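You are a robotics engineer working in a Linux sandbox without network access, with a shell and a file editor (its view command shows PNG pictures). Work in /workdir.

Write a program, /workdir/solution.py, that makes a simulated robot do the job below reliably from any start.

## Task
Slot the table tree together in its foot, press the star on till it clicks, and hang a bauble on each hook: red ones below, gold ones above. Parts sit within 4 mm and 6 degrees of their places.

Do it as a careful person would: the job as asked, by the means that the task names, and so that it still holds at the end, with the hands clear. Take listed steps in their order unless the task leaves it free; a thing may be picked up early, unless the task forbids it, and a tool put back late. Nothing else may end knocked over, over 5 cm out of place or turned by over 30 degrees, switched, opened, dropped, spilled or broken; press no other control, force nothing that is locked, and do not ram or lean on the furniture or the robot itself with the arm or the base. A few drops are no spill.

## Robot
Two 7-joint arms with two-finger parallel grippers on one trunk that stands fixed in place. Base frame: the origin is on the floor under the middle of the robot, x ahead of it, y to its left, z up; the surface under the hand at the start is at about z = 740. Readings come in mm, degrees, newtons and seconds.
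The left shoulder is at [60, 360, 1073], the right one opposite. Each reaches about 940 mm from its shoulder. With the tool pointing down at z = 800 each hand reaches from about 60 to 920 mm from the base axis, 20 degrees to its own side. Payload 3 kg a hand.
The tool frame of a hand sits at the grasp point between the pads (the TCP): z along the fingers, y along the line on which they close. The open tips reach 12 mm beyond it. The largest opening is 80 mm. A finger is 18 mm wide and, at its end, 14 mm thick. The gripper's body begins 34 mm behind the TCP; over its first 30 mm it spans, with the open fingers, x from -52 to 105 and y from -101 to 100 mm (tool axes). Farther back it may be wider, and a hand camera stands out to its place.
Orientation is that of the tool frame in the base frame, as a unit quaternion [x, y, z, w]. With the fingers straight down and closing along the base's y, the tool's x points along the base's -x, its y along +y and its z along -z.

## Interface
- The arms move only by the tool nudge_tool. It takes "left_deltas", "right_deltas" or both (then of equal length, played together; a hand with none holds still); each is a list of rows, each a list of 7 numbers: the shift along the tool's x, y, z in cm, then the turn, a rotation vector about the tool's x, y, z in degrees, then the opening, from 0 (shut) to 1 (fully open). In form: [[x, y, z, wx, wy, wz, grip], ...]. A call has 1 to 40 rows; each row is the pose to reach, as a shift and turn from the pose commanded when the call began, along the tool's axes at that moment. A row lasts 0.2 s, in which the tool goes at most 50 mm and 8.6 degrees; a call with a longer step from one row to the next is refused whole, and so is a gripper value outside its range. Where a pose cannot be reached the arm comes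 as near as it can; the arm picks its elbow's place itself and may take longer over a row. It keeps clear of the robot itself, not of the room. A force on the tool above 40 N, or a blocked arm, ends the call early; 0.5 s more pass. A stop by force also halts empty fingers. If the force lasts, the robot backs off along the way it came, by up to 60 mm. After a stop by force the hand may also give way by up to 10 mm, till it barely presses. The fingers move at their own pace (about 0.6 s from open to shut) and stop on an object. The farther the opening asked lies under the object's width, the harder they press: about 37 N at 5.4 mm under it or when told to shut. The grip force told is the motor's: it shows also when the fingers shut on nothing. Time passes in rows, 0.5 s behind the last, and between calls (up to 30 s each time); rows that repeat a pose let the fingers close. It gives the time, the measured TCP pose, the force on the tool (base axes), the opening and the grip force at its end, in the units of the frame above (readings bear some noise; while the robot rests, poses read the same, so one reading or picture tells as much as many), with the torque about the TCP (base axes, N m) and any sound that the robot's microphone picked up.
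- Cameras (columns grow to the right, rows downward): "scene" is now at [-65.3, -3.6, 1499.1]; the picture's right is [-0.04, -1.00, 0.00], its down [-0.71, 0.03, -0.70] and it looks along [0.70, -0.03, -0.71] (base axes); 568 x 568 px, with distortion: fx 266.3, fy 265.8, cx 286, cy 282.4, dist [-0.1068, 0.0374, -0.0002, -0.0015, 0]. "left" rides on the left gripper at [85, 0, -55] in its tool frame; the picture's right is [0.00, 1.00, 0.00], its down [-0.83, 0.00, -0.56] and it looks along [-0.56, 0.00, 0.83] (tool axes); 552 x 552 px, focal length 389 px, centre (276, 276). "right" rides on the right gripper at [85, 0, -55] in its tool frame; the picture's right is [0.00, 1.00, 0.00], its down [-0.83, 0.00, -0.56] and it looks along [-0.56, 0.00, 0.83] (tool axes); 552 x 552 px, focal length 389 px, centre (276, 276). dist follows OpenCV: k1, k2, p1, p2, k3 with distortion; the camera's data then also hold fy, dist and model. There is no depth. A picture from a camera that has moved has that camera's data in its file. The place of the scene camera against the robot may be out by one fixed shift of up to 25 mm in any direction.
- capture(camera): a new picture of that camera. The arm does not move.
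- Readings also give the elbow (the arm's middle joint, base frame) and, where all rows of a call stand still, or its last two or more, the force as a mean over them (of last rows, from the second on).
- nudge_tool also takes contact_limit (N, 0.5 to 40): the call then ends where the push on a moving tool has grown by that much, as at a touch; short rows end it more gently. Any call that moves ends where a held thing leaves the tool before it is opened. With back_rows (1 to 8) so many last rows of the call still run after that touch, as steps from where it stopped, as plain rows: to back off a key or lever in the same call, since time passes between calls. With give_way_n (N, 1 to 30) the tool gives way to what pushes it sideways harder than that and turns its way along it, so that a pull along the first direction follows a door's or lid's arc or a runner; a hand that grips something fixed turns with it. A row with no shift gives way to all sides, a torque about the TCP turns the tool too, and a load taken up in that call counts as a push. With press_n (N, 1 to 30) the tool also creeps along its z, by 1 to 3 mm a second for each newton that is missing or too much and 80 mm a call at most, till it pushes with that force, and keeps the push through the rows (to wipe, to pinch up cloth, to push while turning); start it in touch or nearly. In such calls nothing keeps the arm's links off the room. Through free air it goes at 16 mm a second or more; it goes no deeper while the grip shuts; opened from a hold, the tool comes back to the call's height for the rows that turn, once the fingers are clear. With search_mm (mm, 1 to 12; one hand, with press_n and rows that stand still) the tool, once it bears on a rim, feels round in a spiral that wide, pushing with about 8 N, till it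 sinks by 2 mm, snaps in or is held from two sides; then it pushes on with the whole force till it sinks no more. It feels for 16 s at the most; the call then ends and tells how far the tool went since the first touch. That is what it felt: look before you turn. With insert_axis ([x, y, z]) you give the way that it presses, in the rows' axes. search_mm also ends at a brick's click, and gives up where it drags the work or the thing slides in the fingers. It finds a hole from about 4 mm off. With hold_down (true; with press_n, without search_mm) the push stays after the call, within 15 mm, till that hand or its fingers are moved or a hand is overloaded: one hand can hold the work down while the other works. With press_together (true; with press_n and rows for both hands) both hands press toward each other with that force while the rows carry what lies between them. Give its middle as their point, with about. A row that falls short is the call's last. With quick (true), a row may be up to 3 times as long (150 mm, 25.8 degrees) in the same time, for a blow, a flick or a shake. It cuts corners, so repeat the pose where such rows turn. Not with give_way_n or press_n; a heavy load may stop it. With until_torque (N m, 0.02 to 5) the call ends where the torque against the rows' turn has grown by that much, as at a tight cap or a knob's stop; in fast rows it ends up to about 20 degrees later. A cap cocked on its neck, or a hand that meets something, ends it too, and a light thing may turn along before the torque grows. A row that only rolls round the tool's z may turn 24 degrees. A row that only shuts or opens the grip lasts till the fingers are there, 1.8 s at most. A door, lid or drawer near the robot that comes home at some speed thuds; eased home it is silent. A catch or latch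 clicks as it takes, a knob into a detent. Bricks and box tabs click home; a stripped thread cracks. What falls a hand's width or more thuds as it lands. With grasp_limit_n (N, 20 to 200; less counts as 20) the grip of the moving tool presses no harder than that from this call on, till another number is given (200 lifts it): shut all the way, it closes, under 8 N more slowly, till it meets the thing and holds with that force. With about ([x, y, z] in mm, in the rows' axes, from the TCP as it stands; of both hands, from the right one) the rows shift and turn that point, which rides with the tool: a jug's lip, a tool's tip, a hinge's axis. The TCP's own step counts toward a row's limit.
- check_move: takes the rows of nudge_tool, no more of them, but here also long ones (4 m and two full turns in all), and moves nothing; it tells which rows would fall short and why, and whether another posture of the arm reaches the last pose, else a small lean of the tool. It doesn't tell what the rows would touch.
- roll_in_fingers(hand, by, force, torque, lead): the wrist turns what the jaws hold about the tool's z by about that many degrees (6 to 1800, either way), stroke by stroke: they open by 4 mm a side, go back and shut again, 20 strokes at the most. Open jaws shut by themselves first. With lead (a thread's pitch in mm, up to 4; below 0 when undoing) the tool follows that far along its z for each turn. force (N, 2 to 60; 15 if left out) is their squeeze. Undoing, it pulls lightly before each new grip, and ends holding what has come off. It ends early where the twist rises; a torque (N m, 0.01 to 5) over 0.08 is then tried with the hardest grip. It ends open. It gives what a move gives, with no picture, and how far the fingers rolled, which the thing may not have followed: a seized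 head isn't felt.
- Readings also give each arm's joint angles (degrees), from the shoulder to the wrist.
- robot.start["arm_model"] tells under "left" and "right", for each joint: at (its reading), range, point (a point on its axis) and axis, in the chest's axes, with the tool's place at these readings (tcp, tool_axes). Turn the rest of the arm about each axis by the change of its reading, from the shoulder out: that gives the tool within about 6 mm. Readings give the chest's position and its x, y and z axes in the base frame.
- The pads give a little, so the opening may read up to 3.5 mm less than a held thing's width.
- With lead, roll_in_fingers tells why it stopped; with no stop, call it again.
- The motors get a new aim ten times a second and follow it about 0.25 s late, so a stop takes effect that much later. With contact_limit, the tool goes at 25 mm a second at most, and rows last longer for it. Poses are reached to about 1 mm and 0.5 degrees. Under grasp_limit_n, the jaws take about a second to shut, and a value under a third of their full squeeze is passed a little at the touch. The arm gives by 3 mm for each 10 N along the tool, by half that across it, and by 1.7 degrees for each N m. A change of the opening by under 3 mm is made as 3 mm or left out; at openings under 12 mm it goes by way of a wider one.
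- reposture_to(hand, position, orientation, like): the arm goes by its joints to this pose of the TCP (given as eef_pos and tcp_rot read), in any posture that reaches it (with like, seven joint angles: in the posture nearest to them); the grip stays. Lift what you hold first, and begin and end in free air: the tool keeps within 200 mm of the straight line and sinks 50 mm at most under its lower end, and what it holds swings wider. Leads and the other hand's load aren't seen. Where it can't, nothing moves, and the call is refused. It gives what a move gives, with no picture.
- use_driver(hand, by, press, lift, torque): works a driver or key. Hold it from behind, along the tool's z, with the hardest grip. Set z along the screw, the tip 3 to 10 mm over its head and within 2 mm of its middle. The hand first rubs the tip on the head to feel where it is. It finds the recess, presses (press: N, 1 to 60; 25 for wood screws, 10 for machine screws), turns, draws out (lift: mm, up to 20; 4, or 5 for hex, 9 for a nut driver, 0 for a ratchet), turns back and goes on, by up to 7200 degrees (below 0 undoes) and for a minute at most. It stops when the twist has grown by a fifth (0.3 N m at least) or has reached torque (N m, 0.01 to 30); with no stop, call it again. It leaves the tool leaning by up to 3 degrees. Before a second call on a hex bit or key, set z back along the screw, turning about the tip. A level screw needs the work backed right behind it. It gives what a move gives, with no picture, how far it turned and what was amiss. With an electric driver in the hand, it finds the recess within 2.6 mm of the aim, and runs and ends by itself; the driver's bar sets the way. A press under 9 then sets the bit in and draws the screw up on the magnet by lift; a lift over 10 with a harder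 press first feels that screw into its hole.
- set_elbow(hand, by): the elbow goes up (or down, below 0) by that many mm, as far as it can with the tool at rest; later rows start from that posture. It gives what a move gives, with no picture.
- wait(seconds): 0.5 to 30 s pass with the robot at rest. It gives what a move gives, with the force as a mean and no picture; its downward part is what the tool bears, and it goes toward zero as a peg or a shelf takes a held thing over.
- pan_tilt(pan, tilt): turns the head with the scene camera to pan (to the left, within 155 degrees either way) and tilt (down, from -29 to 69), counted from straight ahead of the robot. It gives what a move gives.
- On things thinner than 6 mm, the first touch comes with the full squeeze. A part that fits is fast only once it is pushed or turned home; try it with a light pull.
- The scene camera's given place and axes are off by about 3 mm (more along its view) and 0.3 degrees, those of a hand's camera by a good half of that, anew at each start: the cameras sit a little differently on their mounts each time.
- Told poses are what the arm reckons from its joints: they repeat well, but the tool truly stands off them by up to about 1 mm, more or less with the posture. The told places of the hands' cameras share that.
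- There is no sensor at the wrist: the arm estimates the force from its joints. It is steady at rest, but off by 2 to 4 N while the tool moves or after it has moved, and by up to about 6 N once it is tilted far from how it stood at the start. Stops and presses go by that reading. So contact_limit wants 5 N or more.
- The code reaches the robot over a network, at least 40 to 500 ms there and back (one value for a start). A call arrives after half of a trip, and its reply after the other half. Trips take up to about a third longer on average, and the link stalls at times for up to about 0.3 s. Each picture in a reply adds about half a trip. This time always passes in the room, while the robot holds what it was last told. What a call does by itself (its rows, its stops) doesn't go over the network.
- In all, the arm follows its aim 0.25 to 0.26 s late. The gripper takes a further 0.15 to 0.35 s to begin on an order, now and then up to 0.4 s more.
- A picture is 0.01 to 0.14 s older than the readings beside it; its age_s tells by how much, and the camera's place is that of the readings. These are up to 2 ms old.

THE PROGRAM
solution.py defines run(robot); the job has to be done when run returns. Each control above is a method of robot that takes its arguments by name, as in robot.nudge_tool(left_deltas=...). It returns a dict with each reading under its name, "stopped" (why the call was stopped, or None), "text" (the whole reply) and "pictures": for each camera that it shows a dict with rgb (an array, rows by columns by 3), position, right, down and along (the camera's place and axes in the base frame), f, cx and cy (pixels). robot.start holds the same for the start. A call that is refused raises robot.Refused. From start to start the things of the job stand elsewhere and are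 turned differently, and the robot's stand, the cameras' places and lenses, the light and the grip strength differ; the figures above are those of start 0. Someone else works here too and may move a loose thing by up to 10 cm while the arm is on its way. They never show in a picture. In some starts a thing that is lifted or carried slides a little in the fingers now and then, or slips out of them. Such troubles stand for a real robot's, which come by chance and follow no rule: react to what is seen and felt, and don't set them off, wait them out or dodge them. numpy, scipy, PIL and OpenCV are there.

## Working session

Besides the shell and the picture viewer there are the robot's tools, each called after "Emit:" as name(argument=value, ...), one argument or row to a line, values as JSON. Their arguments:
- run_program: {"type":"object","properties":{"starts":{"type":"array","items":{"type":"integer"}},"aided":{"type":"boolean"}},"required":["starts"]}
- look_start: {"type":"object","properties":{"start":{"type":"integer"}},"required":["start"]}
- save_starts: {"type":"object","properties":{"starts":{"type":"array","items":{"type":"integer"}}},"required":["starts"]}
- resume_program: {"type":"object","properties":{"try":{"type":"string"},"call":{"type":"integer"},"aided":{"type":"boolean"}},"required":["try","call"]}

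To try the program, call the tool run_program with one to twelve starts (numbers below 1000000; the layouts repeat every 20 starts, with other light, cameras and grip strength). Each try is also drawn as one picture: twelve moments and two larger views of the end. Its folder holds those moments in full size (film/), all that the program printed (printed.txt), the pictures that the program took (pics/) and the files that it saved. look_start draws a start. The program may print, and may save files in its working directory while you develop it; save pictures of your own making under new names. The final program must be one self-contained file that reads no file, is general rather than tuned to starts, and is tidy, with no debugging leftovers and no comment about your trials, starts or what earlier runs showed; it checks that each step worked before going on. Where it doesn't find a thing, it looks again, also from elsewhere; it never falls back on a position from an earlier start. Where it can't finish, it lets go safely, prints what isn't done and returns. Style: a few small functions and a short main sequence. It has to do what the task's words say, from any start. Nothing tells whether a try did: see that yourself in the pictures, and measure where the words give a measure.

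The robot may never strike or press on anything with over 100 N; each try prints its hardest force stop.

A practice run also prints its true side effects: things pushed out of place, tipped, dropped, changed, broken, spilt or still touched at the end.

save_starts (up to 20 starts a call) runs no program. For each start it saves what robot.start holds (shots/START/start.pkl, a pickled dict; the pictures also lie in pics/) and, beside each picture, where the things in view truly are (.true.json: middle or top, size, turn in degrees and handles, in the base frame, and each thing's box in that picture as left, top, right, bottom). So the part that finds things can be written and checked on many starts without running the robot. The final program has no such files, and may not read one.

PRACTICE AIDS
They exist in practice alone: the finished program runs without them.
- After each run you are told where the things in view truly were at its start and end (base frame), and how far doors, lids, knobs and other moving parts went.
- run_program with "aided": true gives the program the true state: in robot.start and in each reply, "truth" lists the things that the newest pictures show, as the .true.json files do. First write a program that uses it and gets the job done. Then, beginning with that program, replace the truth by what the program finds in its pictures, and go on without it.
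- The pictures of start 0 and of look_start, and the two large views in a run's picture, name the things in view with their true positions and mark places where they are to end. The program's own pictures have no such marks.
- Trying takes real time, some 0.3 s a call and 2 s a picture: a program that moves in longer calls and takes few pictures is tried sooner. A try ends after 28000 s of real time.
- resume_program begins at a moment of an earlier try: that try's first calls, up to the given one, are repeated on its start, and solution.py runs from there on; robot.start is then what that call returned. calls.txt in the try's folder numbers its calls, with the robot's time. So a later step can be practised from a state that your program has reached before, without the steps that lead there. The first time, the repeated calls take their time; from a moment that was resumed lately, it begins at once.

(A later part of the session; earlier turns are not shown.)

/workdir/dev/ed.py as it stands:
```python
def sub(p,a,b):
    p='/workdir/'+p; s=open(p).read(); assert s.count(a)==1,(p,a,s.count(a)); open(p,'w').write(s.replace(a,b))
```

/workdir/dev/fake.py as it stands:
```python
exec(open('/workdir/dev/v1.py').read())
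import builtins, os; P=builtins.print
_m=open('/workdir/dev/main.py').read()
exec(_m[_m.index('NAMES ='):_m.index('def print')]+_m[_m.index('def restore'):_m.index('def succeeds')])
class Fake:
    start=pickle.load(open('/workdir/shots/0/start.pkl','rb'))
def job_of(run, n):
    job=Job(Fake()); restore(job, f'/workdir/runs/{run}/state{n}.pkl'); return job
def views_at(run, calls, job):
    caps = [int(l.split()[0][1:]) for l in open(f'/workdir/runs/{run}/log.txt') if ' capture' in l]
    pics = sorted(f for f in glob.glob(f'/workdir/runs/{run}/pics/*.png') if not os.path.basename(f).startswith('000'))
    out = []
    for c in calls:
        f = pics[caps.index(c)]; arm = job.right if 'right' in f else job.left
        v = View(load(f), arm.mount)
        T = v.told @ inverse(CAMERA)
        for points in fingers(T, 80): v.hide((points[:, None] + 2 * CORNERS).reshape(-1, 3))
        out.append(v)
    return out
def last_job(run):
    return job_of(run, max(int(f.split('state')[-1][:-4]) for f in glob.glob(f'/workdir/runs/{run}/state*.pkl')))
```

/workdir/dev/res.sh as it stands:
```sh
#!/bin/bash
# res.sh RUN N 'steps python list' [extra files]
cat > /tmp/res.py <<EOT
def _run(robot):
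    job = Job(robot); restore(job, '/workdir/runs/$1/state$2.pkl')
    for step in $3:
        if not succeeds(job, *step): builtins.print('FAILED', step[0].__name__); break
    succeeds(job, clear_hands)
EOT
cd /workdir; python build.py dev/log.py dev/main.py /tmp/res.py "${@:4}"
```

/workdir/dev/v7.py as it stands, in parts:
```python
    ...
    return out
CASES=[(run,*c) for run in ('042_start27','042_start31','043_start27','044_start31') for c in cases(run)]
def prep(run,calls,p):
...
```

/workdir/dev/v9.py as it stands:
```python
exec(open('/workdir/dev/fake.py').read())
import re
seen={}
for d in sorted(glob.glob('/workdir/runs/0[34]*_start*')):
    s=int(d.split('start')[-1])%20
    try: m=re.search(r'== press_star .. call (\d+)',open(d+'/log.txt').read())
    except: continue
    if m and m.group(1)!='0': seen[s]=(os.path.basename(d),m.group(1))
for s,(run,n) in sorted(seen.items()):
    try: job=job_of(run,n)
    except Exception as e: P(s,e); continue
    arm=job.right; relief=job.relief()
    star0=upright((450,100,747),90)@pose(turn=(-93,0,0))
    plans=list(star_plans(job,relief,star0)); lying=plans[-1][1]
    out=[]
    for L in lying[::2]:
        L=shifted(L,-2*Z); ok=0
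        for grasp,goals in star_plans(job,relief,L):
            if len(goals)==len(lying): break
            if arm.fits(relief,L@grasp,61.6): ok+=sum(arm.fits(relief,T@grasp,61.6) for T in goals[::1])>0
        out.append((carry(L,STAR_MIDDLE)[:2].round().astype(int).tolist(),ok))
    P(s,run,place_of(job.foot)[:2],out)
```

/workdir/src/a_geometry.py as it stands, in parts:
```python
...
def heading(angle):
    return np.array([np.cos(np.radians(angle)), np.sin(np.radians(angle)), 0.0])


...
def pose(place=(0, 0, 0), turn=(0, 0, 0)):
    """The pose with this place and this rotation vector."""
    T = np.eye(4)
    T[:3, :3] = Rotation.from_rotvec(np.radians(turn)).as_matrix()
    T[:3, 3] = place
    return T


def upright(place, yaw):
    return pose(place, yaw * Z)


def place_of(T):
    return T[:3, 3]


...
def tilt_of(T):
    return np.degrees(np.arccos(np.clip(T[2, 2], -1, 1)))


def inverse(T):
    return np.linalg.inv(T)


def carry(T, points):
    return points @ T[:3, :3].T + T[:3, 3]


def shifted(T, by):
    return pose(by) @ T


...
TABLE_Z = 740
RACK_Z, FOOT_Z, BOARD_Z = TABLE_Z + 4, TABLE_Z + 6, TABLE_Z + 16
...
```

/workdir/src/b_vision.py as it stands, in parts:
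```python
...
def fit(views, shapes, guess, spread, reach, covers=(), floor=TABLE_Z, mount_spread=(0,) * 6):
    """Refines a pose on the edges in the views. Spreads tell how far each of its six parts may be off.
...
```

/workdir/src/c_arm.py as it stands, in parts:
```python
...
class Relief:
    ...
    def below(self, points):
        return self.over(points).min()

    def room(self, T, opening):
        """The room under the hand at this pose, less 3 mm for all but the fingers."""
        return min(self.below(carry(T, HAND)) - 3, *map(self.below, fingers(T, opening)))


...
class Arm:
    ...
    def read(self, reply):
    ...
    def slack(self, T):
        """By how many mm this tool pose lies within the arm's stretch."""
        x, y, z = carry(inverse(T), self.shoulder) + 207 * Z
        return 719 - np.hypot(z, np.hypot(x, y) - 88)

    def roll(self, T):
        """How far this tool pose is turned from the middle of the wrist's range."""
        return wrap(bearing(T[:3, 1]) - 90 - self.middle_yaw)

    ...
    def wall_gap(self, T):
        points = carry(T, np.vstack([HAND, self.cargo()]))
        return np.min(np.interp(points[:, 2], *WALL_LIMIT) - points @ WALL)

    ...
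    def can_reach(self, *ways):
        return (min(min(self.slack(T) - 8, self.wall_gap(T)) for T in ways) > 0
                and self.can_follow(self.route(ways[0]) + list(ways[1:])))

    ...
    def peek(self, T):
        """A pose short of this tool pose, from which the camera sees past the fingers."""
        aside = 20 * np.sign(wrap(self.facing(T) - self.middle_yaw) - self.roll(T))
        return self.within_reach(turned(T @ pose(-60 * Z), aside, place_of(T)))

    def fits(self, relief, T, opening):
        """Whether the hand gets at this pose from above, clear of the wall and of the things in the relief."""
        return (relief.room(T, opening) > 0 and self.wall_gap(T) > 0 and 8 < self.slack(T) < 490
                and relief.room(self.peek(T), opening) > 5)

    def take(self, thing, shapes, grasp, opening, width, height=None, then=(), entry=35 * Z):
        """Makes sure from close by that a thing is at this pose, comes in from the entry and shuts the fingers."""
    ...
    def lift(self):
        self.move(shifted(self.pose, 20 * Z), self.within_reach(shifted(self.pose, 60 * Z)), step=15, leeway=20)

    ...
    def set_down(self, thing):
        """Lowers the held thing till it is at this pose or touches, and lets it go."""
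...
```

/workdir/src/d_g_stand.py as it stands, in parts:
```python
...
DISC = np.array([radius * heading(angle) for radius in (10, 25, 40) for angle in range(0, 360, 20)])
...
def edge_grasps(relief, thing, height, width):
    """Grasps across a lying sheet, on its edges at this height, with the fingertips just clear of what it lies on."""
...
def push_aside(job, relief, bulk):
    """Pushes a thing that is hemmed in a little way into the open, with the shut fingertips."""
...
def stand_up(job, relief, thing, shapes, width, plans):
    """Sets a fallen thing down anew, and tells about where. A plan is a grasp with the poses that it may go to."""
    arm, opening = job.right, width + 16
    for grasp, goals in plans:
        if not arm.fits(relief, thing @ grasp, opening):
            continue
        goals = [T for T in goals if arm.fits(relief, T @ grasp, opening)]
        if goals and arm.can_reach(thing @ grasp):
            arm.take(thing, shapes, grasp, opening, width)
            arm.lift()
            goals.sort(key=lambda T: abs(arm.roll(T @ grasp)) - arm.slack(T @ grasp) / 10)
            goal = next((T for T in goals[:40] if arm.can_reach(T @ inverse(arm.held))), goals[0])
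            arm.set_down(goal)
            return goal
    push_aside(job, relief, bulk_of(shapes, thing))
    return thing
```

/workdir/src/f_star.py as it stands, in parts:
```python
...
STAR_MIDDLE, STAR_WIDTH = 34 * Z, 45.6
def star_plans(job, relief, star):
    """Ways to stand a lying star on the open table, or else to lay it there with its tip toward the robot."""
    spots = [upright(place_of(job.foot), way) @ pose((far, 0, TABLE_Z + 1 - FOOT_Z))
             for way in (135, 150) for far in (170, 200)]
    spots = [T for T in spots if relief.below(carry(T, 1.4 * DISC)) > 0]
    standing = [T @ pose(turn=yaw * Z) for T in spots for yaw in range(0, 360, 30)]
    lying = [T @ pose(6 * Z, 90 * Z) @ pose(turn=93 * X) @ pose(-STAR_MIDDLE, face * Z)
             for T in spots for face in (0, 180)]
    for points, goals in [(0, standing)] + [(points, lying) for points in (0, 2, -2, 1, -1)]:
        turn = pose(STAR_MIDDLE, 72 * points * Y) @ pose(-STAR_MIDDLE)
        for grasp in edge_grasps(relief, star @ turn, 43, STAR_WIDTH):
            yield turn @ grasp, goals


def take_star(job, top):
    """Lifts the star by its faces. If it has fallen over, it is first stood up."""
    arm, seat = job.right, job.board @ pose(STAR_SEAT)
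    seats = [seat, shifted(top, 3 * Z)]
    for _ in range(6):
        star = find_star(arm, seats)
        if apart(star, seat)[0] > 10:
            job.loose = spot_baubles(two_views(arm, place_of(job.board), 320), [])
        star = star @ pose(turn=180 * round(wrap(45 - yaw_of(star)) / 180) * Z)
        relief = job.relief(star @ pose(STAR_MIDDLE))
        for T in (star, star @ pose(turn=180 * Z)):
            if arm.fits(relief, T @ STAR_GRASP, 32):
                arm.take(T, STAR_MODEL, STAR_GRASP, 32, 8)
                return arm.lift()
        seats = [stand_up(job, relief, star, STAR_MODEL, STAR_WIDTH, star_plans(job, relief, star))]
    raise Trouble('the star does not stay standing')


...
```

```bash
cd /workdir && grep -v "capture\|spot_baub" runs/048_start31/log.txt | cut -c1-250 | awk '/GRIP/{g=6} g>0{print; g--; next} !/^  #[0-9]+ t=/ || /stopped|heard|limit/' | head -120
```

```text
== press_star [] call 0 t 404.3
  fit_halves 0.83 four [727.2  -4.9 745. ] yaw -158.0 tilt [ 0. -0.] two [727.6  -4.9 745.1] yaw 112.0 tilt [-0.1  0. ]
  fit1 find_star gold n=2 share=0.00 [ 574.1 -213.7  756. ] yaw -133.0 tilt [0. 0.]
  fit2 find_star gold n=2 share=0.00 [727.3  -4.9 948.1] yaw -11.9 tilt [0. 0.]
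  spot_anyhow 0.74 [ 553.6 -197.   762.2] yaw 130.7 tilt [15.  47.8]
  spot_anyhow 0.61 [ 555.9 -199.3  758.2] yaw 176.7 tilt [81.9  0.1]
  fit3 take gold n=1 share=0.58 [ 556.  -199.4  758.2] yaw -3.3 tilt [-81.9  -0.1]
  #39 t=456.9 r 8 {'contact_limit': 10} p=[552.1, -173.4, 772.6] F=[-1.7, -0.6, -0.4] w=61.9 q=[17, 29, 3, 130, 8, 22, -38] 
  #40 GRIP right w=44.5 t=458.7 p=[551.8, -173.8, 772.6]
  #40 t=458.7 r 4  p=[551.8, -173.8, 772.6] F=[-2.0, -1.1, -0.2] w=44.5 q=[17, 29, 3, 130, 8, 22, -38] 
  #41 t=460.2 r 5  p=[552.0, -174.1, 832.9] F=[-0.3, -0.5, 0.7] w=44.5 q=[17, 20, 3, 131, 7, 29, -37] 
  #44 t=465.9 r 25  p=[585.9, 129.2, 798.5] F=[-0.8, 0.5, 0.5] w=44.5 q=[38, 52, 8, 80, -18, 52, -44] 
  #45 t=470.6 r 21 {'contact_limit': 6} p=[586.2, 129.2, 758.2] F=[-0.4, -1.9, 2.7] w=44.5 q=[38, 57, 8, 78, -18, 49, -43] 
  #46 t=472.4 r 4  p=[585.2, 129.4, 756.2] F=[-1.1, -1.6, 0.7] w=60.4 q=[38, 57, 8, 78, -18, 49, -43] 
  fit4 find_star gold n=2 share=0.30 [608.7 110.8 747.5] yaw 45.6 tilt [-93.2  -1.6]
  spot_anyhow 0.56 [604.8 109.7 754.5] yaw -154.9 tilt [33. 54.]
  spot_anyhow 0.43 [610.  112.6 746.6] yaw 53.2 tilt [-92.7   0. ]
  fit5 take gold n=1 share=0.57 [609.7 112.3 746.5] yaw 53.2 tilt [-92.7   0. ]
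  #77 t=521.9 r 9 {'contact_limit': 10} p=[574.8, 138.9, 754.6] F=[-1.6, -0.9, 0.9] w=61.9 q=[51, 55, -5, 83, -21, 42, 101] 
  #78 GRIP right w=44.5 t=523.4 p=[574.8, 138.8, 754.7]
  #78 t=523.4 r 4  p=[574.8, 138.8, 754.7] F=[-0.9, -0.7, 0.0] w=44.5 q=[51, 55, -5, 83, -21, 42, 100] 
  #79 t=524.9 r 5  p=[574.6, 138.2, 815.1] F=[-0.3, -0.4, -0.8] w=44.5 q=[51, 48, -5, 86, -20, 46, 99] 
  #80 check right hand would fall short: row 24, 25, 26, 27, 28, 29, 30, 31, 32, 33, 34, 35, 36 (row 24: the arm would meet the other arm; short by 1.0 mm and 4.0 degrees; another posture of the arm reaches the l
  #81 check right hand would fall short: row 25, 26, 27, 28, 29, 30, 31, 32, 33, 34, 35, 36 (row 25: the arm would meet the other arm; short by 1.0 mm and 5.0 degrees; another posture of the arm reaches the last 
  #82 check right hand would fall short: row 26, 27, 28, 29, 30, 31, 32, 33, 34, 35, 36, 37, 38 (row 26: the arm would meet the other arm; short by 1.0 mm and 7.0 degrees; another posture of the arm reaches the l
  #83 check right hand would fall short: row 25, 26, 27, 28, 29, 30, 31, 32, 33, 34, 35, 36, 37, 38 (row 25: the arm would meet the other arm; short by 0.0 mm and 7.0 degrees; another posture of the arm reaches t
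  #84 check right hand would fall short: row 14, 15, 16, 17, 18, 19, 20 (row 14: the arm would meet the other arm; short by 2.0 mm and 12.0 degrees; another posture of the arm reaches the last pose)
  #85 check right hand would fall short: row 16, 17, 18, 19, 20 (row 16: the arm would meet the other arm; short by 3.0 mm and 15.0 degrees; another posture of the arm reaches the last pose)
  #86 check right hand would fall short: row 16, 17, 18, 19, 20, 21 (row 16: the arm would meet the other arm; short by 1.0 mm and 4.0 degrees; another posture of the arm reaches the last pose)
  #87 check right hand would fall short: row 15, 16, 17, 18, 19, 20, 21 (row 15: the arm would meet the other arm; short by 0.0 mm and 16.0 degrees; another posture of the arm reaches the last pose)
  #88 check right hand would fall short: row 16, 17 (row 16: the arm would meet the other arm; short by 1.0 mm and 4.0 degrees; another posture of the arm reaches the last pose)
  #89 check right hand would fall short: row 17, 18, 19, 20, 21, 22 (row 17: joint 7 at its end (1 is at the shoulder); short by 1.0 mm and 84.0 degrees; another posture of the arm reaches the last pose)
  #90 check right hand would fall short: row 17, 18, 19, 20, 21, 22, 23 (row 17: the arm would meet the other arm; short by 0.0 mm and 96.0 degrees; another posture of the arm reaches the last pose)
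  #91 check right hand would fall short: row 17, 18, 19, 20, 21, 22, 23 (row 17: joint 7 at its end (1 is at the shoulder); short by 1.0 mm and 89.0 degrees; another posture of the arm reaches the last pose)
  #92 check right hand would fall short: row 17, 18, 19, 20, 21, 23, 24 (row 17: joint 7 at its end (1 is at the shoulder); short by 1.0 mm and 88.0 degrees; another posture of the arm reaches the last pose)
  #93 check right hand would fall short: row 17, 18, 19, 20, 23, 24 (row 17: joint 7 at its end (1 is at the shoulder); short by 1.0 mm and 87.0 degrees; another posture of the arm reaches the last pose)
  #94 check right hand would fall short: row 16, 17, 18, 19, 20, 22, 23, 24 (row 16: joint 7 at its end (1 is at the shoulder); short by 2.0 mm and 98.0 degrees; no clear posture reaches the last pose from here; 
  #95 check right hand would fall short: row 16, 17, 18, 19, 20, 22, 23, 24 (row 16: joint 7 at its end (1 is at the shoulder); short by 1.0 mm and 95.0 degrees; no clear posture reaches the last pose from here; 
  #96 check right hand would fall short: row 16, 17, 18, 19, 20 (row 16: joint 7 at its end (1 is at the shoulder); short by 1.0 mm and 94.0 degrees; another posture of the arm reaches the last pose)
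  #97 check right hand would fall short: row 22, 23, 24, 25, 26, 27, 28, 29, 30 (row 22: the arm would meet the other arm; short by 2.0 mm and 7.0 degrees; another posture of the arm reaches the last pose)
  #99 t=527.1 r 19  p=[574.2, 138.6, 880.4] F=[-0.2, -1.6, -0.6] w=0.0 q=[51, 42, -4, 87, -20, 51, 97] stopped in row 4 (right hand): the held thing left the tool; the commanded pose is now the measured one
press_star: stopped in row 4 (right hand): the held thing left the tool; the commanded pose is now the measured one
  #109 reposture right 542.9 [56.9, -0.4, -18.5, 117.6, -0.2, 62.8, 18.3] None
  fit_halves 0.85 four [726.8  -4.8 744.8] yaw -158.1 tilt [ 0.  -0.1] two [727.2  -4.6 744.9] yaw 112.1 tilt [-0.1 -0. ]
  fit6 find_star gold n=2 share=0.00 [ 574.1 -213.7  756. ] yaw -133.0 tilt [0. 0.]
  fit7 find_star gold n=2 share=0.01 [727.1  -4.2 947.9] yaw -11.9 tilt [-0. -0.]
  spot_anyhow 0.68 [604.  107.9 741.7] yaw 25.6 tilt [-56.3 -17.1]
  spot_anyhow 0.54 [605.5 105.7 743.4] yaw 32.8 tilt [-89.7  -0. ]
  fit8 take gold n=1 share=0.42 [605.3 105.5 743.3] yaw 32.8 tilt [-89.7  -0. ]
  #156 t=607.7 r 9 {'contact_limit': 10} p=[581.3, 142.8, 754.2] F=[-0.6, -1.1, 1.7] w=61.9 q=[63, 62, -22, 74, 7, 51, 103] 
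  #157 GRIP right w=44.5 t=609.5 p=[581.2, 142.7, 754.1]
  #157 t=609.5 r 4  p=[581.2, 142.7, 754.1] F=[-1.0, -1.1, 1.1] w=44.5 q=[63, 61, -22, 75, 7, 50, 103] 
  #158 t=611.0 r 5  p=[581.3, 142.7, 815.1] F=[-1.6, 0.0, -0.2] w=44.5 q=[64, 55, -24, 78, 6, 54, 102] 
  #159 check right hand would fall short: row 26, 27, 28, 29, 30, 31, 32, 33, 34, 35, 36, 37, 38 (row 26: the arm would meet the other arm; short by 2.0 mm and 3.0 degrees; another posture of the arm reaches the l
  #160 check right hand would fall short: row 26, 27, 28, 29, 30, 31, 32, 33, 34, 35, 36, 37, 38 (row 26: the arm would meet the other arm; short by 1.0 mm and 4.0 degrees; another posture of the arm reaches the l
  #161 check right hand would fall short: row 14, 15, 16, 17, 18, 19, 20 (row 14: the arm would meet the other arm; short by 5.0 mm and 15.0 degrees; another posture of the arm reaches the last pose)
  #162 check right hand would fall short: row 13, 14, 15, 16, 17, 18, 19, 20 (row 13: the arm would meet the other arm; short by 2.0 mm and 7.0 degrees; another posture of the arm reaches the last pose)
  #163 check right hand would fall short: row 14, 15, 16, 17, 18, 19, 20, 21 (row 14: the arm would meet the other arm; short by 2.0 mm and 12.0 degrees; another posture of the arm reaches the last pose)
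  #164 check right hand would fall short: row 14, 15, 16, 17, 18, 19, 20, 21 (row 14: the arm would meet the other arm; short by 1.0 mm and 4.0 degrees; another posture of the arm reaches the last pose)
  #165 check right hand would fall short: row 16, 17, 18, 19, 20, 21, 22 (row 16: the arm would meet the other arm; short by 2.0 mm and 16.0 degrees; another posture of the arm reaches the last pose)
  #166 check right hand would fall short: row 15, 16, 17, 18, 19, 20, 21, 22 (row 15: the arm would meet the other arm; short by 0.0 mm and 17.0 degrees; another posture of the arm reaches the last pose)
  #167 check right hand would fall short: row 17, 18, 19, 20, 21, 22, 23 (row 17: the arm would meet the other arm; short by 3.0 mm and 302.0 degrees; another posture of the arm reaches the last pose)
  #168 check right hand would fall short: row 17, 18, 19, 20, 21, 22, 23 (row 17: joint 7 at its end (1 is at the shoulder); short by 1.0 mm and 107.0 degrees; another posture of the arm reaches the last pose)
  #169 check right hand would fall short: row 17, 18, 19, 20, 21, 22, 23, 24 (row 17: the arm would meet the other arm; short by 0.0 mm and 297.0 degrees; another posture of the arm reaches the last pose)
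  #170 check right hand would fall short: row 17, 18, 19, 20, 21, 22, 23, 24 (row 17: joint 7 at its end (1 is at the shoulder); short by 0.0 mm and 111.0 degrees; another posture of the arm reaches the last pose)
  #171 check right hand would fall short: row 17, 18, 19, 20, 21, 22, 24, 25 (row 17: joint 7 at its end (1 is at the shoulder); short by 1.0 mm and 109.0 degrees; another posture of the arm reaches the last pose)
  #172 check right hand would fall short: row 17, 18, 19, 20, 21, 22, 23, 24, 25 (row 17: joint 7 at its end (1 is at the shoulder); short by 1.0 mm and 108.0 degrees; another posture of the arm reaches the last p
  #173 check right hand would fall short: row 16, 17, 18, 19, 20, 21, 22, 23, 24, 25 (row 16: joint 7 at its end (1 is at the shoulder); short by 1.0 mm and 119.0 degrees; no clear posture reaches the last pose fr
  #174 check right hand would fall short: row 16, 17, 18, 19, 20, 21, 23, 24, 25 (row 16: joint 7 at its end (1 is at the shoulder); short by 1.0 mm and 117.0 degrees; no clear posture reaches the last pose from h
  #175 check right hand would fall short: row 16, 17, 18, 19, 20, 21 (row 16: joint 7 at its end (1 is at the shoulder); short by 1.0 mm and 114.0 degrees; another posture of the arm reaches the last pose)
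  #176 check right hand would fall short: row 23, 24, 25, 26, 27, 28, 29, 30, 31, 32 (row 23: the arm would meet the other arm; short by 6.0 mm and 7.0 degrees; another posture of the arm reaches the last pose)
  #181 reposture right 620.7 [60.0, -0.3, -21.7, 117.5, -0.1, 62.8, 18.5] None
press_star: the right hand fell short by 149 mm, 52 degrees
  #191 reposture right 636.2 [11.4, -0.3, 26.8, 117.5, 0.1, 62.8, 18.3] None
  #196 t=651.5 r 21 {'contact_limit': 6} p=[581.1, 142.9, 754.8] F=[-1.8, -0.7, 1.6] w=44.1 q=[42, 59, 7, 74, -26, 53, 119] stopped in row 21 (right hand): the force on the tool changed by as much as was asked; the commanded pose now lies on the row'
  fit_halves 0.83 four [727.2  -4.8 744.8] yaw -158.1 tilt [ 0.  -0.1] two [727.5  -4.6 744.9] yaw 112.3 tilt [-0. -0.]
  fit9 find_star gold n=2 share=0.00 [ 574.1 -213.7  756. ] yaw -133.0 tilt [0. 0.]
  fit10 find_star gold n=2 share=0.02 [725.8  -0.8 947.8] yaw -11.9 tilt [-0. -0.]
  spot_anyhow 0.65 [598.8 105.7 737.7] yaw -151.6 tilt [60. -3.]
  spot_anyhow 0.55 [601.8 104.1 742.2] yaw -152.3 tilt [87.4 -0. ]
  fit11 take gold n=1 share=0.57 [601.7 103.9 742.2] yaw 27.7 tilt [-87.4   0. ]
  #243 t=717.4 r 8 {'contact_limit': 10} p=[581.4, 142.8, 754.0] F=[-1.0, -0.7, 0.8] w=61.9 q=[46, 59, 1, 74, -17, 52, 119] 
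  #244 GRIP right w=44.5 t=719.1 p=[581.4, 142.8, 754.0]
  #244 t=719.1 r 4  p=[581.4, 142.8, 754.0] F=[-0.8, -0.8, 0.8] w=44.5 q=[46, 59, 1, 74, -17, 52, 119] 
  #245 t=720.7 r 5  p=[581.4, 142.8, 814.0] F=[0.3, -1.1, -0.4] w=44.5 q=[51, 52, -6, 77, -9, 56, 114] 
  #246 check right hand would fall short: row 27, 28, 29, 30, 31, 32, 33, 34, 35, 36, 37, 38, 39 (row 27: the arm would meet the other arm; short by 2.0 mm and 7.0 degrees; another posture of the arm reaches the l
  #247 check right hand would fall short: row 28, 29, 30, 31, 32, 33, 34, 35, 36, 37, 38, 39 (row 28: the arm would meet the other arm; short by 2.0 mm and 7.0 degrees; another posture of the arm reaches the last 
  #248 check right hand would fall short: row 15, 16, 17, 18, 19, 20, 21 (row 15: the arm would meet the other arm; short by 4.0 mm and 12.0 degrees; another posture of the arm reaches the last pose)
  #249 check right hand would fall short: row 14, 15, 16, 17, 18, 19, 20, 21 (row 14: the arm would meet the other arm; short by 1.0 mm and 3.0 degrees; another posture of the arm reaches the last pose)
  #250 check right hand would fall short: row 15, 16, 17, 18, 19, 20, 21, 22 (row 15: the arm would meet the other arm; short by 3.0 mm and 13.0 degrees; another posture of the arm reaches the last pose)
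  #251 check right hand would fall short: row 15, 16, 17, 18, 19, 20, 21, 22 (row 15: the arm would meet the other arm; short by 1.0 mm and 4.0 degrees; another posture of the arm reaches the last pose)
  #252 check right hand would fall short: row 16, 18, 19, 20, 21, 22, 23 (row 16: the arm would meet the other arm; short by 1.0 mm and 12.0 degrees; another posture of the arm reaches the last pose)
  #253 check right hand would fall short: row 15, 16, 17, 18, 19, 20, 21, 22, 23 (row 15: the arm would meet the other arm; short by 0.0 mm and 6.0 degrees; another posture of the arm reaches the last pose)
  #254 check right hand would fall short: row 17, 18, 19, 20, 21, 22, 23 (row 17: the arm would meet the other arm; short by 3.0 mm and 310.0 degrees; another posture of the arm reaches the last pose)
  #255 check right hand would fall short: row 17, 18, 19, 20, 21, 22, 23 (row 17: joint 7 at its end (1 is at the shoulder); short by 1.0 mm and 109.0 degrees; another posture of the arm reaches the last pose)
  #256 check right hand would fall short: row 17, 18, 19, 20, 21, 22, 23, 24 (row 17: the arm would meet the other arm; short by 0.0 mm and 314.0 degrees; another posture of the arm reaches the last pose)
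  #257 check right hand would fall short: row 17, 18, 19, 20, 21, 22, 23, 24 (row 17: joint 7 at its end (1 is at the shoulder); short by 1.0 mm and 113.0 degrees; another posture of the arm reaches the last pose)
  #258 check right hand would fall short: row 17, 18, 19, 20, 21, 22, 23, 24, 25 (row 17: joint 7 at its end (1 is at the shoulder); short by 1.0 mm and 111.0 degrees; another posture of the arm reaches the last p
  #259 check right hand would fall short: row 17, 18, 19, 20, 21, 22, 24, 25 (row 17: joint 7 at its end (1 is at the shoulder); short by 1.0 mm and 109.0 degrees; another posture of the arm reaches the last pose)
  #260 check right hand would fall short: row 16, 17, 18, 19, 20, 21, 22, 24, 25, 26 (row 16: joint 7 at its end (1 is at the shoulder); short by 0.0 mm and 130.0 degrees; no clear posture reaches the last pose fr
  #261 check right hand would fall short: row 16, 17, 18, 19, 20, 21, 22, 24, 25, 26 (row 16: joint 7 at its end (1 is at the shoulder); short by 2.0 mm and 128.0 degrees; no clear posture reaches the last pose fr
  #262 check right hand would fall short: row 17, 18, 19, 20, 21, 22, 23 (row 17: joint 7 at its end (1 is at the shoulder); short by 1.0 mm and 116.0 degrees; another posture of the arm reaches the last pose)
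  #263 check right hand would fall short: row 24, 25, 26, 27, 28, 29, 30, 31, 32, 33 (row 24: the arm would meet the other arm; short by 7.0 mm and 8.0 degrees; another posture of the arm reaches the last pose)
  #268 reposture right 729.9 [37.7, -0.3, 0.6, 117.7, 0.1, 62.5, 18.4] None
press_star: the right hand fell short by 150 mm, 52 degrees
  #278 reposture right 744.6 [16.1, -0.5, 22.2, 117.6, 0.2, 62.6, 18.4] None
  #283 t=759.6 r 21 {'contact_limit': 6} p=[582.0, 142.9, 754.5] F=[-1.8, -1.3, 3.8] w=42.9 q=[52, 59, -8, 74, -7, 51, 114] 
  fit_halves 0.85 four [726.9  -5.2 745.1] yaw -158.2 tilt [ 0.1 -0.1] two [727.3  -4.7 745.2] yaw 112.4 tilt [-0.1 -0. ]
  fit12 find_star gold n=2 share=0.00 [ 574.1 -213.7  756. ] yaw -133.0 tilt [0. 0.]
  fit13 find_star gold n=2 share=0.01 [725.9  -1.1 948.1] yaw -11.9 tilt [-0. -0.]
  spot_anyhow 0.63 [593.   97.5 759.7] yaw -165.8 tilt [88.7 -0. ]
  spot_anyhow 0.53 [592.7 101.1 743.8] yaw 14.1 tilt [-87.9   0.1]
  fit14 take gold n=1 share=0.52 [592.3 101.1 743.5] yaw 14.1 tilt [-87.9   0.1]
  #330 t=825.4 r 8 {'contact_limit': 10} p=[581.6, 144.2, 754.5] F=[0.5, -1.1, 0.0] w=61.9 q=[61, 64, -22, 69, 10, 58, 119] 
  #331 GRIP right w=44.5 t=827.1 p=[581.6, 144.4, 754.6]
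  #331 t=827.1 r 4  p=[581.6, 144.4, 754.6] F=[0.5, -1.2, 0.0] w=44.5 q=[61, 64, -22, 69, 10, 58, 119] 
  #332 t=828.7 r 5  p=[581.7, 144.4, 814.1] F=[-1.1, -0.8, 0.0] w=44.5 q=[65, 58, -27, 72, 13, 62, 117] 
  #333 check right hand would fall short: row 15, 16, 17, 18, 19, 20, 21 (row 15: the arm would meet the other arm; short by 7.0 mm and 13.0 degrees; another posture of the arm reaches the last pose)
  #334 check right hand would fall short: row 15, 16, 17, 18, 19, 20, 21 (row 15: the arm would meet the other arm; short by 1.0 mm and 6.0 degrees; another posture of the arm reaches the last pose)
  #335 check right hand would fall short: row 15, 16, 17, 18, 19, 20, 21, 22 (row 15: the arm would meet the other arm; short by 1.0 mm and 4.0 degrees; another posture of the arm reaches the last pose)
```

```bash
cd /workdir && cat > dev/v10.py <<'EOF'
exec(open('/workdir/dev/fake.py').read())
job=last_job('042_start31'); arm=job.right
star=upright((610,112.6,746.6),53.2)@pose(turn=(-92.7,0,0))
relief=job.relief(star@pose(STAR_MIDDLE))
def why(T,o): return dict(room=round(relief.room(T,o),1),wall=round(arm.wall_gap(T)),slack=round(arm.slack(T)),peek=round(relief.room(arm.peek(T),o),1), roll=round(arm.roll(T)))
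for grasp,goals in list(star_plans(job,relief,star))[:len(edge_grasps(relief,star,43,STAR_WIDTH))]:
    ok=[T for T in goals if arm.fits(relief,T@grasp,61.6)]
    if arm.fits(relief,star@grasp,61.6) and ok:
        P(place_of(star@grasp), round(tilt_of(star@grasp@pose(turn=180*X))), round(arm.roll(star@grasp)), len(ok), [round(arm.roll(T@grasp)) for T in ok][:14])
        P([ (round(arm.roll(T@grasp)),round(relief.room(T@grasp,61.6)),round(relief.room(arm.peek(T@grasp),61.6))) for T in goals[:12]])
EOF
python dev/v10.py | sed 's/np.float64//g'
```

```text
[574.4 139.2 754.7] 18 -112 17 [60, 90, 120, 150, 60, 90, 120, 150, 45, 75, 105, 135, 45, 75]
[(-30, -5, 30), (0, 4, 109), (30, 4, 89), (60, 4, 50), (90, 4, 19), (120, 4, 19), (150, 4, 19), (-180, -90, -152), (-150, -125, -174), (-120, -175, -119), (-90, -111, -68), (-60, -100, 112)]
[574.1 139.5 755. ] 23 -112 17 [60, 90, 120, 150, 60, 90, 120, 150, 45, 75, 105, 135, 45, 75]
[(-30, -3, 46), (0, 9, 113), (30, 9, 94), (60, 9, 57), (90, 9, 30), (120, 9, 30), (150, 9, 30), (-180, -81, -135), (-150, -115, -159), (-120, -160, -109), (-90, -101, -49), (-60, -96, 115)]
[573.7 139.7 755.3] 28 -112 18 [60, 90, 120, 150, 60, 90, 120, 150, 45, 75, 105, 135, 165, 45]
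[(-30, -10, 60), (0, 15, 118), (30, 15, 98), (60, 15, 62), (90, 15, 40), (120, 15, 40), (150, 15, 40), (-180, -71, -126), (-150, -86, -144), (-120, -146, -97), (-90, -91, -37), (-60, -91, 119)]
[572.6 140.5 755.2] 48 68 21 [-120, -90, -60, -30, -120, -90, -60, -30, 0, 30, -135, -105, -75, -45]
[(150, -8, 94), (180, 4, 94), (-150, 4, 46), (-120, 4, 46), (-90, 4, 46), (-60, 4, 46), (-30, 4, 46), (0, -70, 46), (30, -53, -68), (60, -154, -101), (90, -53, -155), (120, -61, -71)]
```

```bash
cd /workdir && sed -i 's/round(relief.room(arm.peek(T@grasp),61.6))) for/round(arm.slack(T@grasp)),round(arm.wall_gap(T@grasp)),round(bearing((T@grasp)[:3,2])),round((T@grasp)[2,0],1)) for/' dev/v10.py && python dev/v10.py | sed 's/np.float64//g' | sed -n '2p;8p'
```

```text
[(-30, -5, -205, 291, -135, (1.0)), (0, 4, -164, 324, -105, (1.0)), (30, 4, -78, 374, -75, (1.0)), (60, 4, 29, 405, -45, (1.0)), (90, 4, 126, 378, -15, (1.0)), (120, 4, 172, 326, 15, (1.0)), (150, 4, 162, 293, 45, (1.0)), (-180, -90, 167, 220, 75, (1.0)), (-150, -125, 104, 130, 105, (1.0)), (-120, -175, 1, 110, 135, (1.0)), (-90, -111, -104, 126, 165, (1.0)), (-60, -100, -180, 212, -165, (1.0))]
[(150, -8, -104, 291, -135, (-0.7)), (180, 4, -77, 315, -105, (-0.7)), (-150, 4, -16, 359, -75, (-0.7)), (-120, 4, 63, 401, -45, (-0.7)), (-90, 4, 133, 363, -15, (-0.7)), (-60, 4, 170, 317, 15, (-0.7)), (-30, 4, 175, 293, 45, (-0.7)), (0, -70, 164, 245, 75, (-0.7)), (30, -53, 117, 173, 105, (-0.7)), (60, -154, 42, 161, 135, (-0.7)), (90, -53, -34, 170, 165, (-0.7)), (120, -61, -88, 239, -165, (-0.7))]
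```

```bash
cd /workdir && python - <<'EOF'
exec(open('/workdir/dev/ed.py').read())
s=open('src/d_g_stand.py').read()
a=s.index('    arm, opening = job.right, width + 16\n'); b=s.index('    push_aside(job, relief, bulk_of')
s=s[:a]+'''    arm, opening = job.right, width + 16
    for grasp, goals in plans:
        if not arm.fits(relief, thing @ grasp, opening):
            continue
        goals = sorted((T for T in goals if arm.fits(relief, T @ grasp, opening)),
                       key=lambda T: abs(arm.roll(T @ grasp)) - arm.slack(T @ grasp) / 10)
        for goal in goals[:6] if goals and arm.can_reach(thing @ grasp) else []:
            if arm.can_reach(goal @ grasp):
                arm.take(thing, shapes, inverse(thing) @ shifted(thing @ grasp, -1.5 * Z), opening, width)
                arm.lift()
                arm.set_down(goal)
                return goal
'''+s[b:]
open('src/d_g_stand.py','w').write(s)
s=open('src/f_star.py').read()
a=s.index('    spots = [upright(place_of(job.foot)'); b=s.index('def take_star')
s=s[:a]+'''    spots = [upright(place_of(job.foot) + far * heading(way) + (TABLE_Z + 1 - FOOT_Z) * Z, 180)
             for way in (140, 155, 170) for far in (170, 200)]
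    spots = [T for T in spots if relief.below(carry(T, 1.5 * DISC)) > 0]
    standing = [T @ pose(turn=yaw * Z) for T in spots for yaw in range(0, 360, 30)]
    lying = [T @ pose(6 * Z, 90 * Z) @ pose(turn=93 * X) @ pose(-STAR_MIDDLE, face * Z)
             for T in spots for face in (0, 180)]
    for grasp in sorted(edge_grasps(relief, star, 43, STAR_WIDTH), key=lambda grasp: grasp[2, 0] > 0):
        yield grasp, standing
    for points in (0, 2, -2, 1, -1):
        turn = pose(STAR_MIDDLE, 72 * points * Y) @ pose(-STAR_MIDDLE)
        for grasp in edge_grasps(relief, star @ turn, 43, STAR_WIDTH):
            yield turn @ grasp, lying


'''+s[b:]
open('src/f_star.py','w').write(s)
s=open('dev/v9.py').read()
s=s.replace("ok+=sum(arm.fits(relief,T@grasp,61.6) for T in goals[::1])>0","ok+=(grasp[2,0]<0)*sum(arm.fits(relief,T@grasp,61.6) and abs(arm.roll(T@grasp))<70 for T in goals)")
open('dev/v9.py','w').write(s)
EOF
python dev/v9.py | sed 's/np.int64//g'
```

```text
0 042_start20 [729.5 -47.4] [([599, 62], (7)), ([576, 81], (7)), ([575, 24], (7)), ([548, 37], (7)), ([562, -18], (0)), ([533, -13], (0))]
1 042_start21 [703.   10.9] [([573, 120], (6)), ([550, 139], (6)), ([549, 83], (6)), ([522, 95], (6)), ([536, 40], 0), ([506, 46], (0))]
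2 041_start22 [706.8  -0.1] [([577, 109], (6)), ([554, 128], (6)), ([553, 72], (6)), ([526, 84], (6))]
3 042_start23 [749.7   5.6] [([619, 115], (9)), ([596, 134], (9)), ([596, 77], (9)), ([568, 90], (9)), ([582, 35], (9)), ([553, 40], (0))]
4 042_start24 [722.7   8.9] [([593, 118], (15)), ([570, 137], (15)), ([569, 81], (15)), ([541, 93], (15)), ([555, 38], (15)), ([526, 44], (15))]
5 041_start25 [696.9  21.9] [([567, 131], (6)), ([544, 150], (6)), ([543, 94], (6)), ([516, 106], (6))]
6 041_start26 [708.2 -24.2] [([578, 85], (4)), ([555, 104], (4)), ([554, 48], (0)), ([527, 60], (4))]
7 042_start27 [678.    3.4] [([548, 113], (10)), ([525, 132], (10)), ([524, 75], (10)), ([497, 88], (10)), ([511, 33], (10)), ([481, 38], (10))]
8 032_start28 [713.2 -28.8] [([583, 80], (15)), ([560, 100], (15)), ([559, 43], (15)), ([532, 56], (15)), ([546, 1], (15)), ([516, 6], (15))]
9 032_start29 [732.5  23.3] [([602, 133], (16)), ([579, 152], (16)), ([578, 95], (16)), ([551, 108], (16)), ([565, 53], (16)), ([536, 58], (16))]
10 038_start30 [727.5 -24.3] [([597, 85], (1)), ([574, 104], (1)), ([573, 48], (0)), ([546, 60], (0)), ([560, 5], (0))]
11 042_start31 [726.7  -3.9] [([597, 105], (10)), ([574, 125], (10)), ([573, 68], (10)), ([545, 81], (10)), ([559, 26], (0)), ([530, 31], (10))]
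12 034_start32 [702.6 -42.6] [([572, 67], (16)), ([549, 86], (16)), ([549, 29], (16)), ([521, 42], (16)), ([535, -13], (16)), ([506, -8], (16))]
13 038_start33 [677.8  -4.1] [([548, 105], (5)), ([525, 124], (5)), ([524, 68], (0)), ([497, 80], (5))]
14 034_start34 [722.1 -12.6] [([592, 97], (16)), ([569, 116], (16)), ([568, 59], (16)), ([541, 72], (16)), ([555, 17], (16)), ([525, 22], (16))]
15 034_start35 [741.8   5.2] [([612, 114], (15)), ([589, 134], (15)), ([588, 77], (15)), ([560, 90], (15)), ([574, 35], (15)), ([545, 40], (15))]
16 034_start36 [673.    6.4] [([543, 116], (16)), ([520, 135], (16)), ([519, 78], (16)), ([492, 91], (16)), ([506, 36], (16)), ([476, 41], (16))]
17 034_start37 [719.3 -27.3] [([589, 82], (13)), ([566, 101], (13)), ([565, 44], (13)), ([538, 57], (13)), ([552, 2], (13)), ([522, 7], (13))]
18 038_start38 [677.   27.7] [([547, 137], (15)), ([524, 156], (15)), ([523, 100], (15)), ([496, 112], (15)), ([510, 57], (15)), ([480, 62], (15))]
19 034_start39 [729.4   2.5] [([599, 112], (15)), ([576, 131], (15)), ([575, 74], (15)), ([548, 87], (15)), ([562, 32], (15)), ([532, 37], (15))]
```

```bash
cd /workdir && sed -i 's/for way in (140, 155, 170) for far in (170, 200)/for way in (135, 150) for far in (135, 160)/' src/f_star.py && python dev/v9.py | sed 's/np.int64//g'
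```

```text
0 042_start20 [729.5 -47.4] [([634, 48], (1)), ([616, 66], (1)), ([613, 20], (1)), ([591, 33], (1))]
1 042_start21 [703.   10.9] [([590, 124], (4)), ([586, 78], (4)), ([564, 91], (4))]
2 041_start22 [706.8  -0.1] [([594, 113], (1)), ([590, 67], (1)), ([568, 80], (1))]
3 042_start23 [749.7   5.6] [([654, 101], (4)), ([637, 119], (4)), ([611, 86], (4))]
4 042_start24 [722.7   8.9] [([627, 104], (5)), ([610, 122], (5)), ([606, 76], (5)), ([584, 89], (5))]
5 041_start25 [696.9  21.9] [([601, 117], (2)), ([584, 135], (2)), ([580, 89], (2)), ([558, 102], (2))]
6 041_start26 [708.2 -24.2] [([595, 89], (2)), ([591, 43], (0)), ([570, 56], (0))]
7 042_start27 [678.    3.4] [([583, 99], (3)), ([565, 116], (3)), ([539, 83], (3))]
8 032_start28 [713.2 -28.8] [([600, 84], (3)), ([575, 51], (3))]
9 032_start29 [732.5  23.3] [([619, 136], (5)), ([616, 91], (5)), ([594, 103], (5))]
10 038_start30 [727.5 -24.3] [([614, 89], (1)), ([611, 43], (1)), ([589, 56], (1))]
11 042_start31 [726.7  -3.9] [([631, 92], (4)), ([614, 109], (4)), ([610, 64], (4)), ([588, 76], (4))]
12 034_start32 [702.6 -42.6] [([607, 53], (4)), ([589, 71], (4)), ([586, 25], (4)), ([564, 37], (4))]
13 038_start33 [677.8  -4.1] [([582, 91], (2)), ([565, 109], (2)), ([539, 76], (2))]
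14 034_start34 [722.1 -12.6] [([609, 101], (3)), ([584, 67], (3))]
15 034_start35 [741.8   5.2] [([646, 101], (4)), ([629, 118], (4)), ([603, 85], (4))]
16 034_start36 [673.    6.4] [([560, 119], (3)), ([534, 86], (3))]
17 034_start37 [719.3 -27.3] [([624, 68], (3)), ([606, 86], (3)), ([581, 53], (3))]
18 038_start38 [677.   27.7] [([582, 123], (5)), ([564, 141], (5)), ([560, 95], (5)), ([538, 108], (5))]
19 034_start39 [729.4   2.5] [([634, 98], (3)), ([616, 116], (3)), ([612, 70], (3)), ([591, 83], (3))]
```

```bash
cd /workdir && sed -i 's/for way in (135, 150) for far in (135, 160)/for way in (135, 148) for far in (145, 165)/' src/f_star.py && dev/res.sh 042_start31 304 '[(press_star,)]+[(hang_bauble,*h) for h in HOOKS]+[(check_baubles,)]'
cat > dev/lg2.sh <<'EOF'
#!/bin/bash
# compact log with grips
sed -n "/${2:-==}/,\$p" /workdir/runs/$1/log.txt | grep -v "capture\|spot_baub\|sight_peg\|fit_halves\|fit[0-9]* hangs\|fit[0-9]* sight_hook\|inhand\|across" | awk '/ check /{c++; next} c{print "  (" c " checks failed)"; c=0} !/^  #[0-9]+ t=/ || /stopped|heard/' | sed 's/ q=\[[^]]*\]//; s/the commanded pose.*//' | cut -c1-${3:-170}
EOF
chmod +x dev/lg2.sh
```

```text
(no output)
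```

Emit:
resume_program(
  try="042_start31",
  call=304,
  aided=true,
)

```text
start 31: the program ran to its end; ended at 1457 s after 752 calls; force stops 1, the hardest at 40 N; side effects: none; picture: runs/049_start31/film.png
truly, at the start (base frame, mm): tree foot middle [728.0, -4.0, 750.0], turned -158.0 degrees; four-hook tree half middle [944.0, 93.0, 844.0], turned -105.0 degrees; two-hook tree half middle [872.0, 134.0, 850.0], turned -105.0 degrees; hanging bauble middle [528.0, -88.0, 776.0], turned -134.0 degrees; hanging bauble middle [530.0, -173.0, 776.0], turned -134.0 degrees; hanging bauble middle [487.0, -131.0, 776.0], turned -134.0 degrees; hanging bauble middle [572.0, -129.0, 776.0], turned -134.0 degrees; hanging bauble middle [446.0, -175.0, 776.0], turned -134.0 degrees; hanging bauble middle [489.0, -216.0, 776.0], turned -134.0 degrees; tree star middle [574.0, -214.0, 785.0], turned 136.0 degrees; bauble board middle [530.0, -173.0, 751.0], turned -134.0 degrees
truly, at the end (base frame, mm): tree foot middle [727.0, -7.0, 750.0], turned -157.0 degrees; four-hook tree half middle [727.0, -7.0, 846.0], turned -157.0 degrees; two-hook tree half middle [723.0, 3.0, 852.0], turned 112.0 degrees; hanging bauble middle [696.0, 65.0, 796.0], turned 112.0 degrees; hanging bauble middle [656.0, -37.0, 795.0], turned 23.0 degrees; hanging bauble middle [702.0, 50.0, 856.0], turned 112.0 degrees; hanging bauble middle [669.0, -32.0, 856.0], turned -157.0 degrees; hanging bauble middle [799.0, 23.0, 795.0], turned 24.0 degrees; hanging bauble middle [784.0, 17.0, 855.0], turned 24.0 degrees; tree star middle [727.0, -7.0, 975.0], turned 79.0 degrees; bauble board middle [523.0, -173.0, 751.0], turned -134.0 degrees
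press_star: the right hand fell short by 211 mm, 0 degrees
press_star: stopped in row 4 (right hand): the held thing left the tool; the commanded pose is now the measure
hang_bauble: stopped in row 11 (right hand): the held thing left the tool; the commanded pose is now the measu
hang_bauble: the grasp missed
hang_bauble: the grasp missed
hang_bauble: the bauble does not hang on its hook
```

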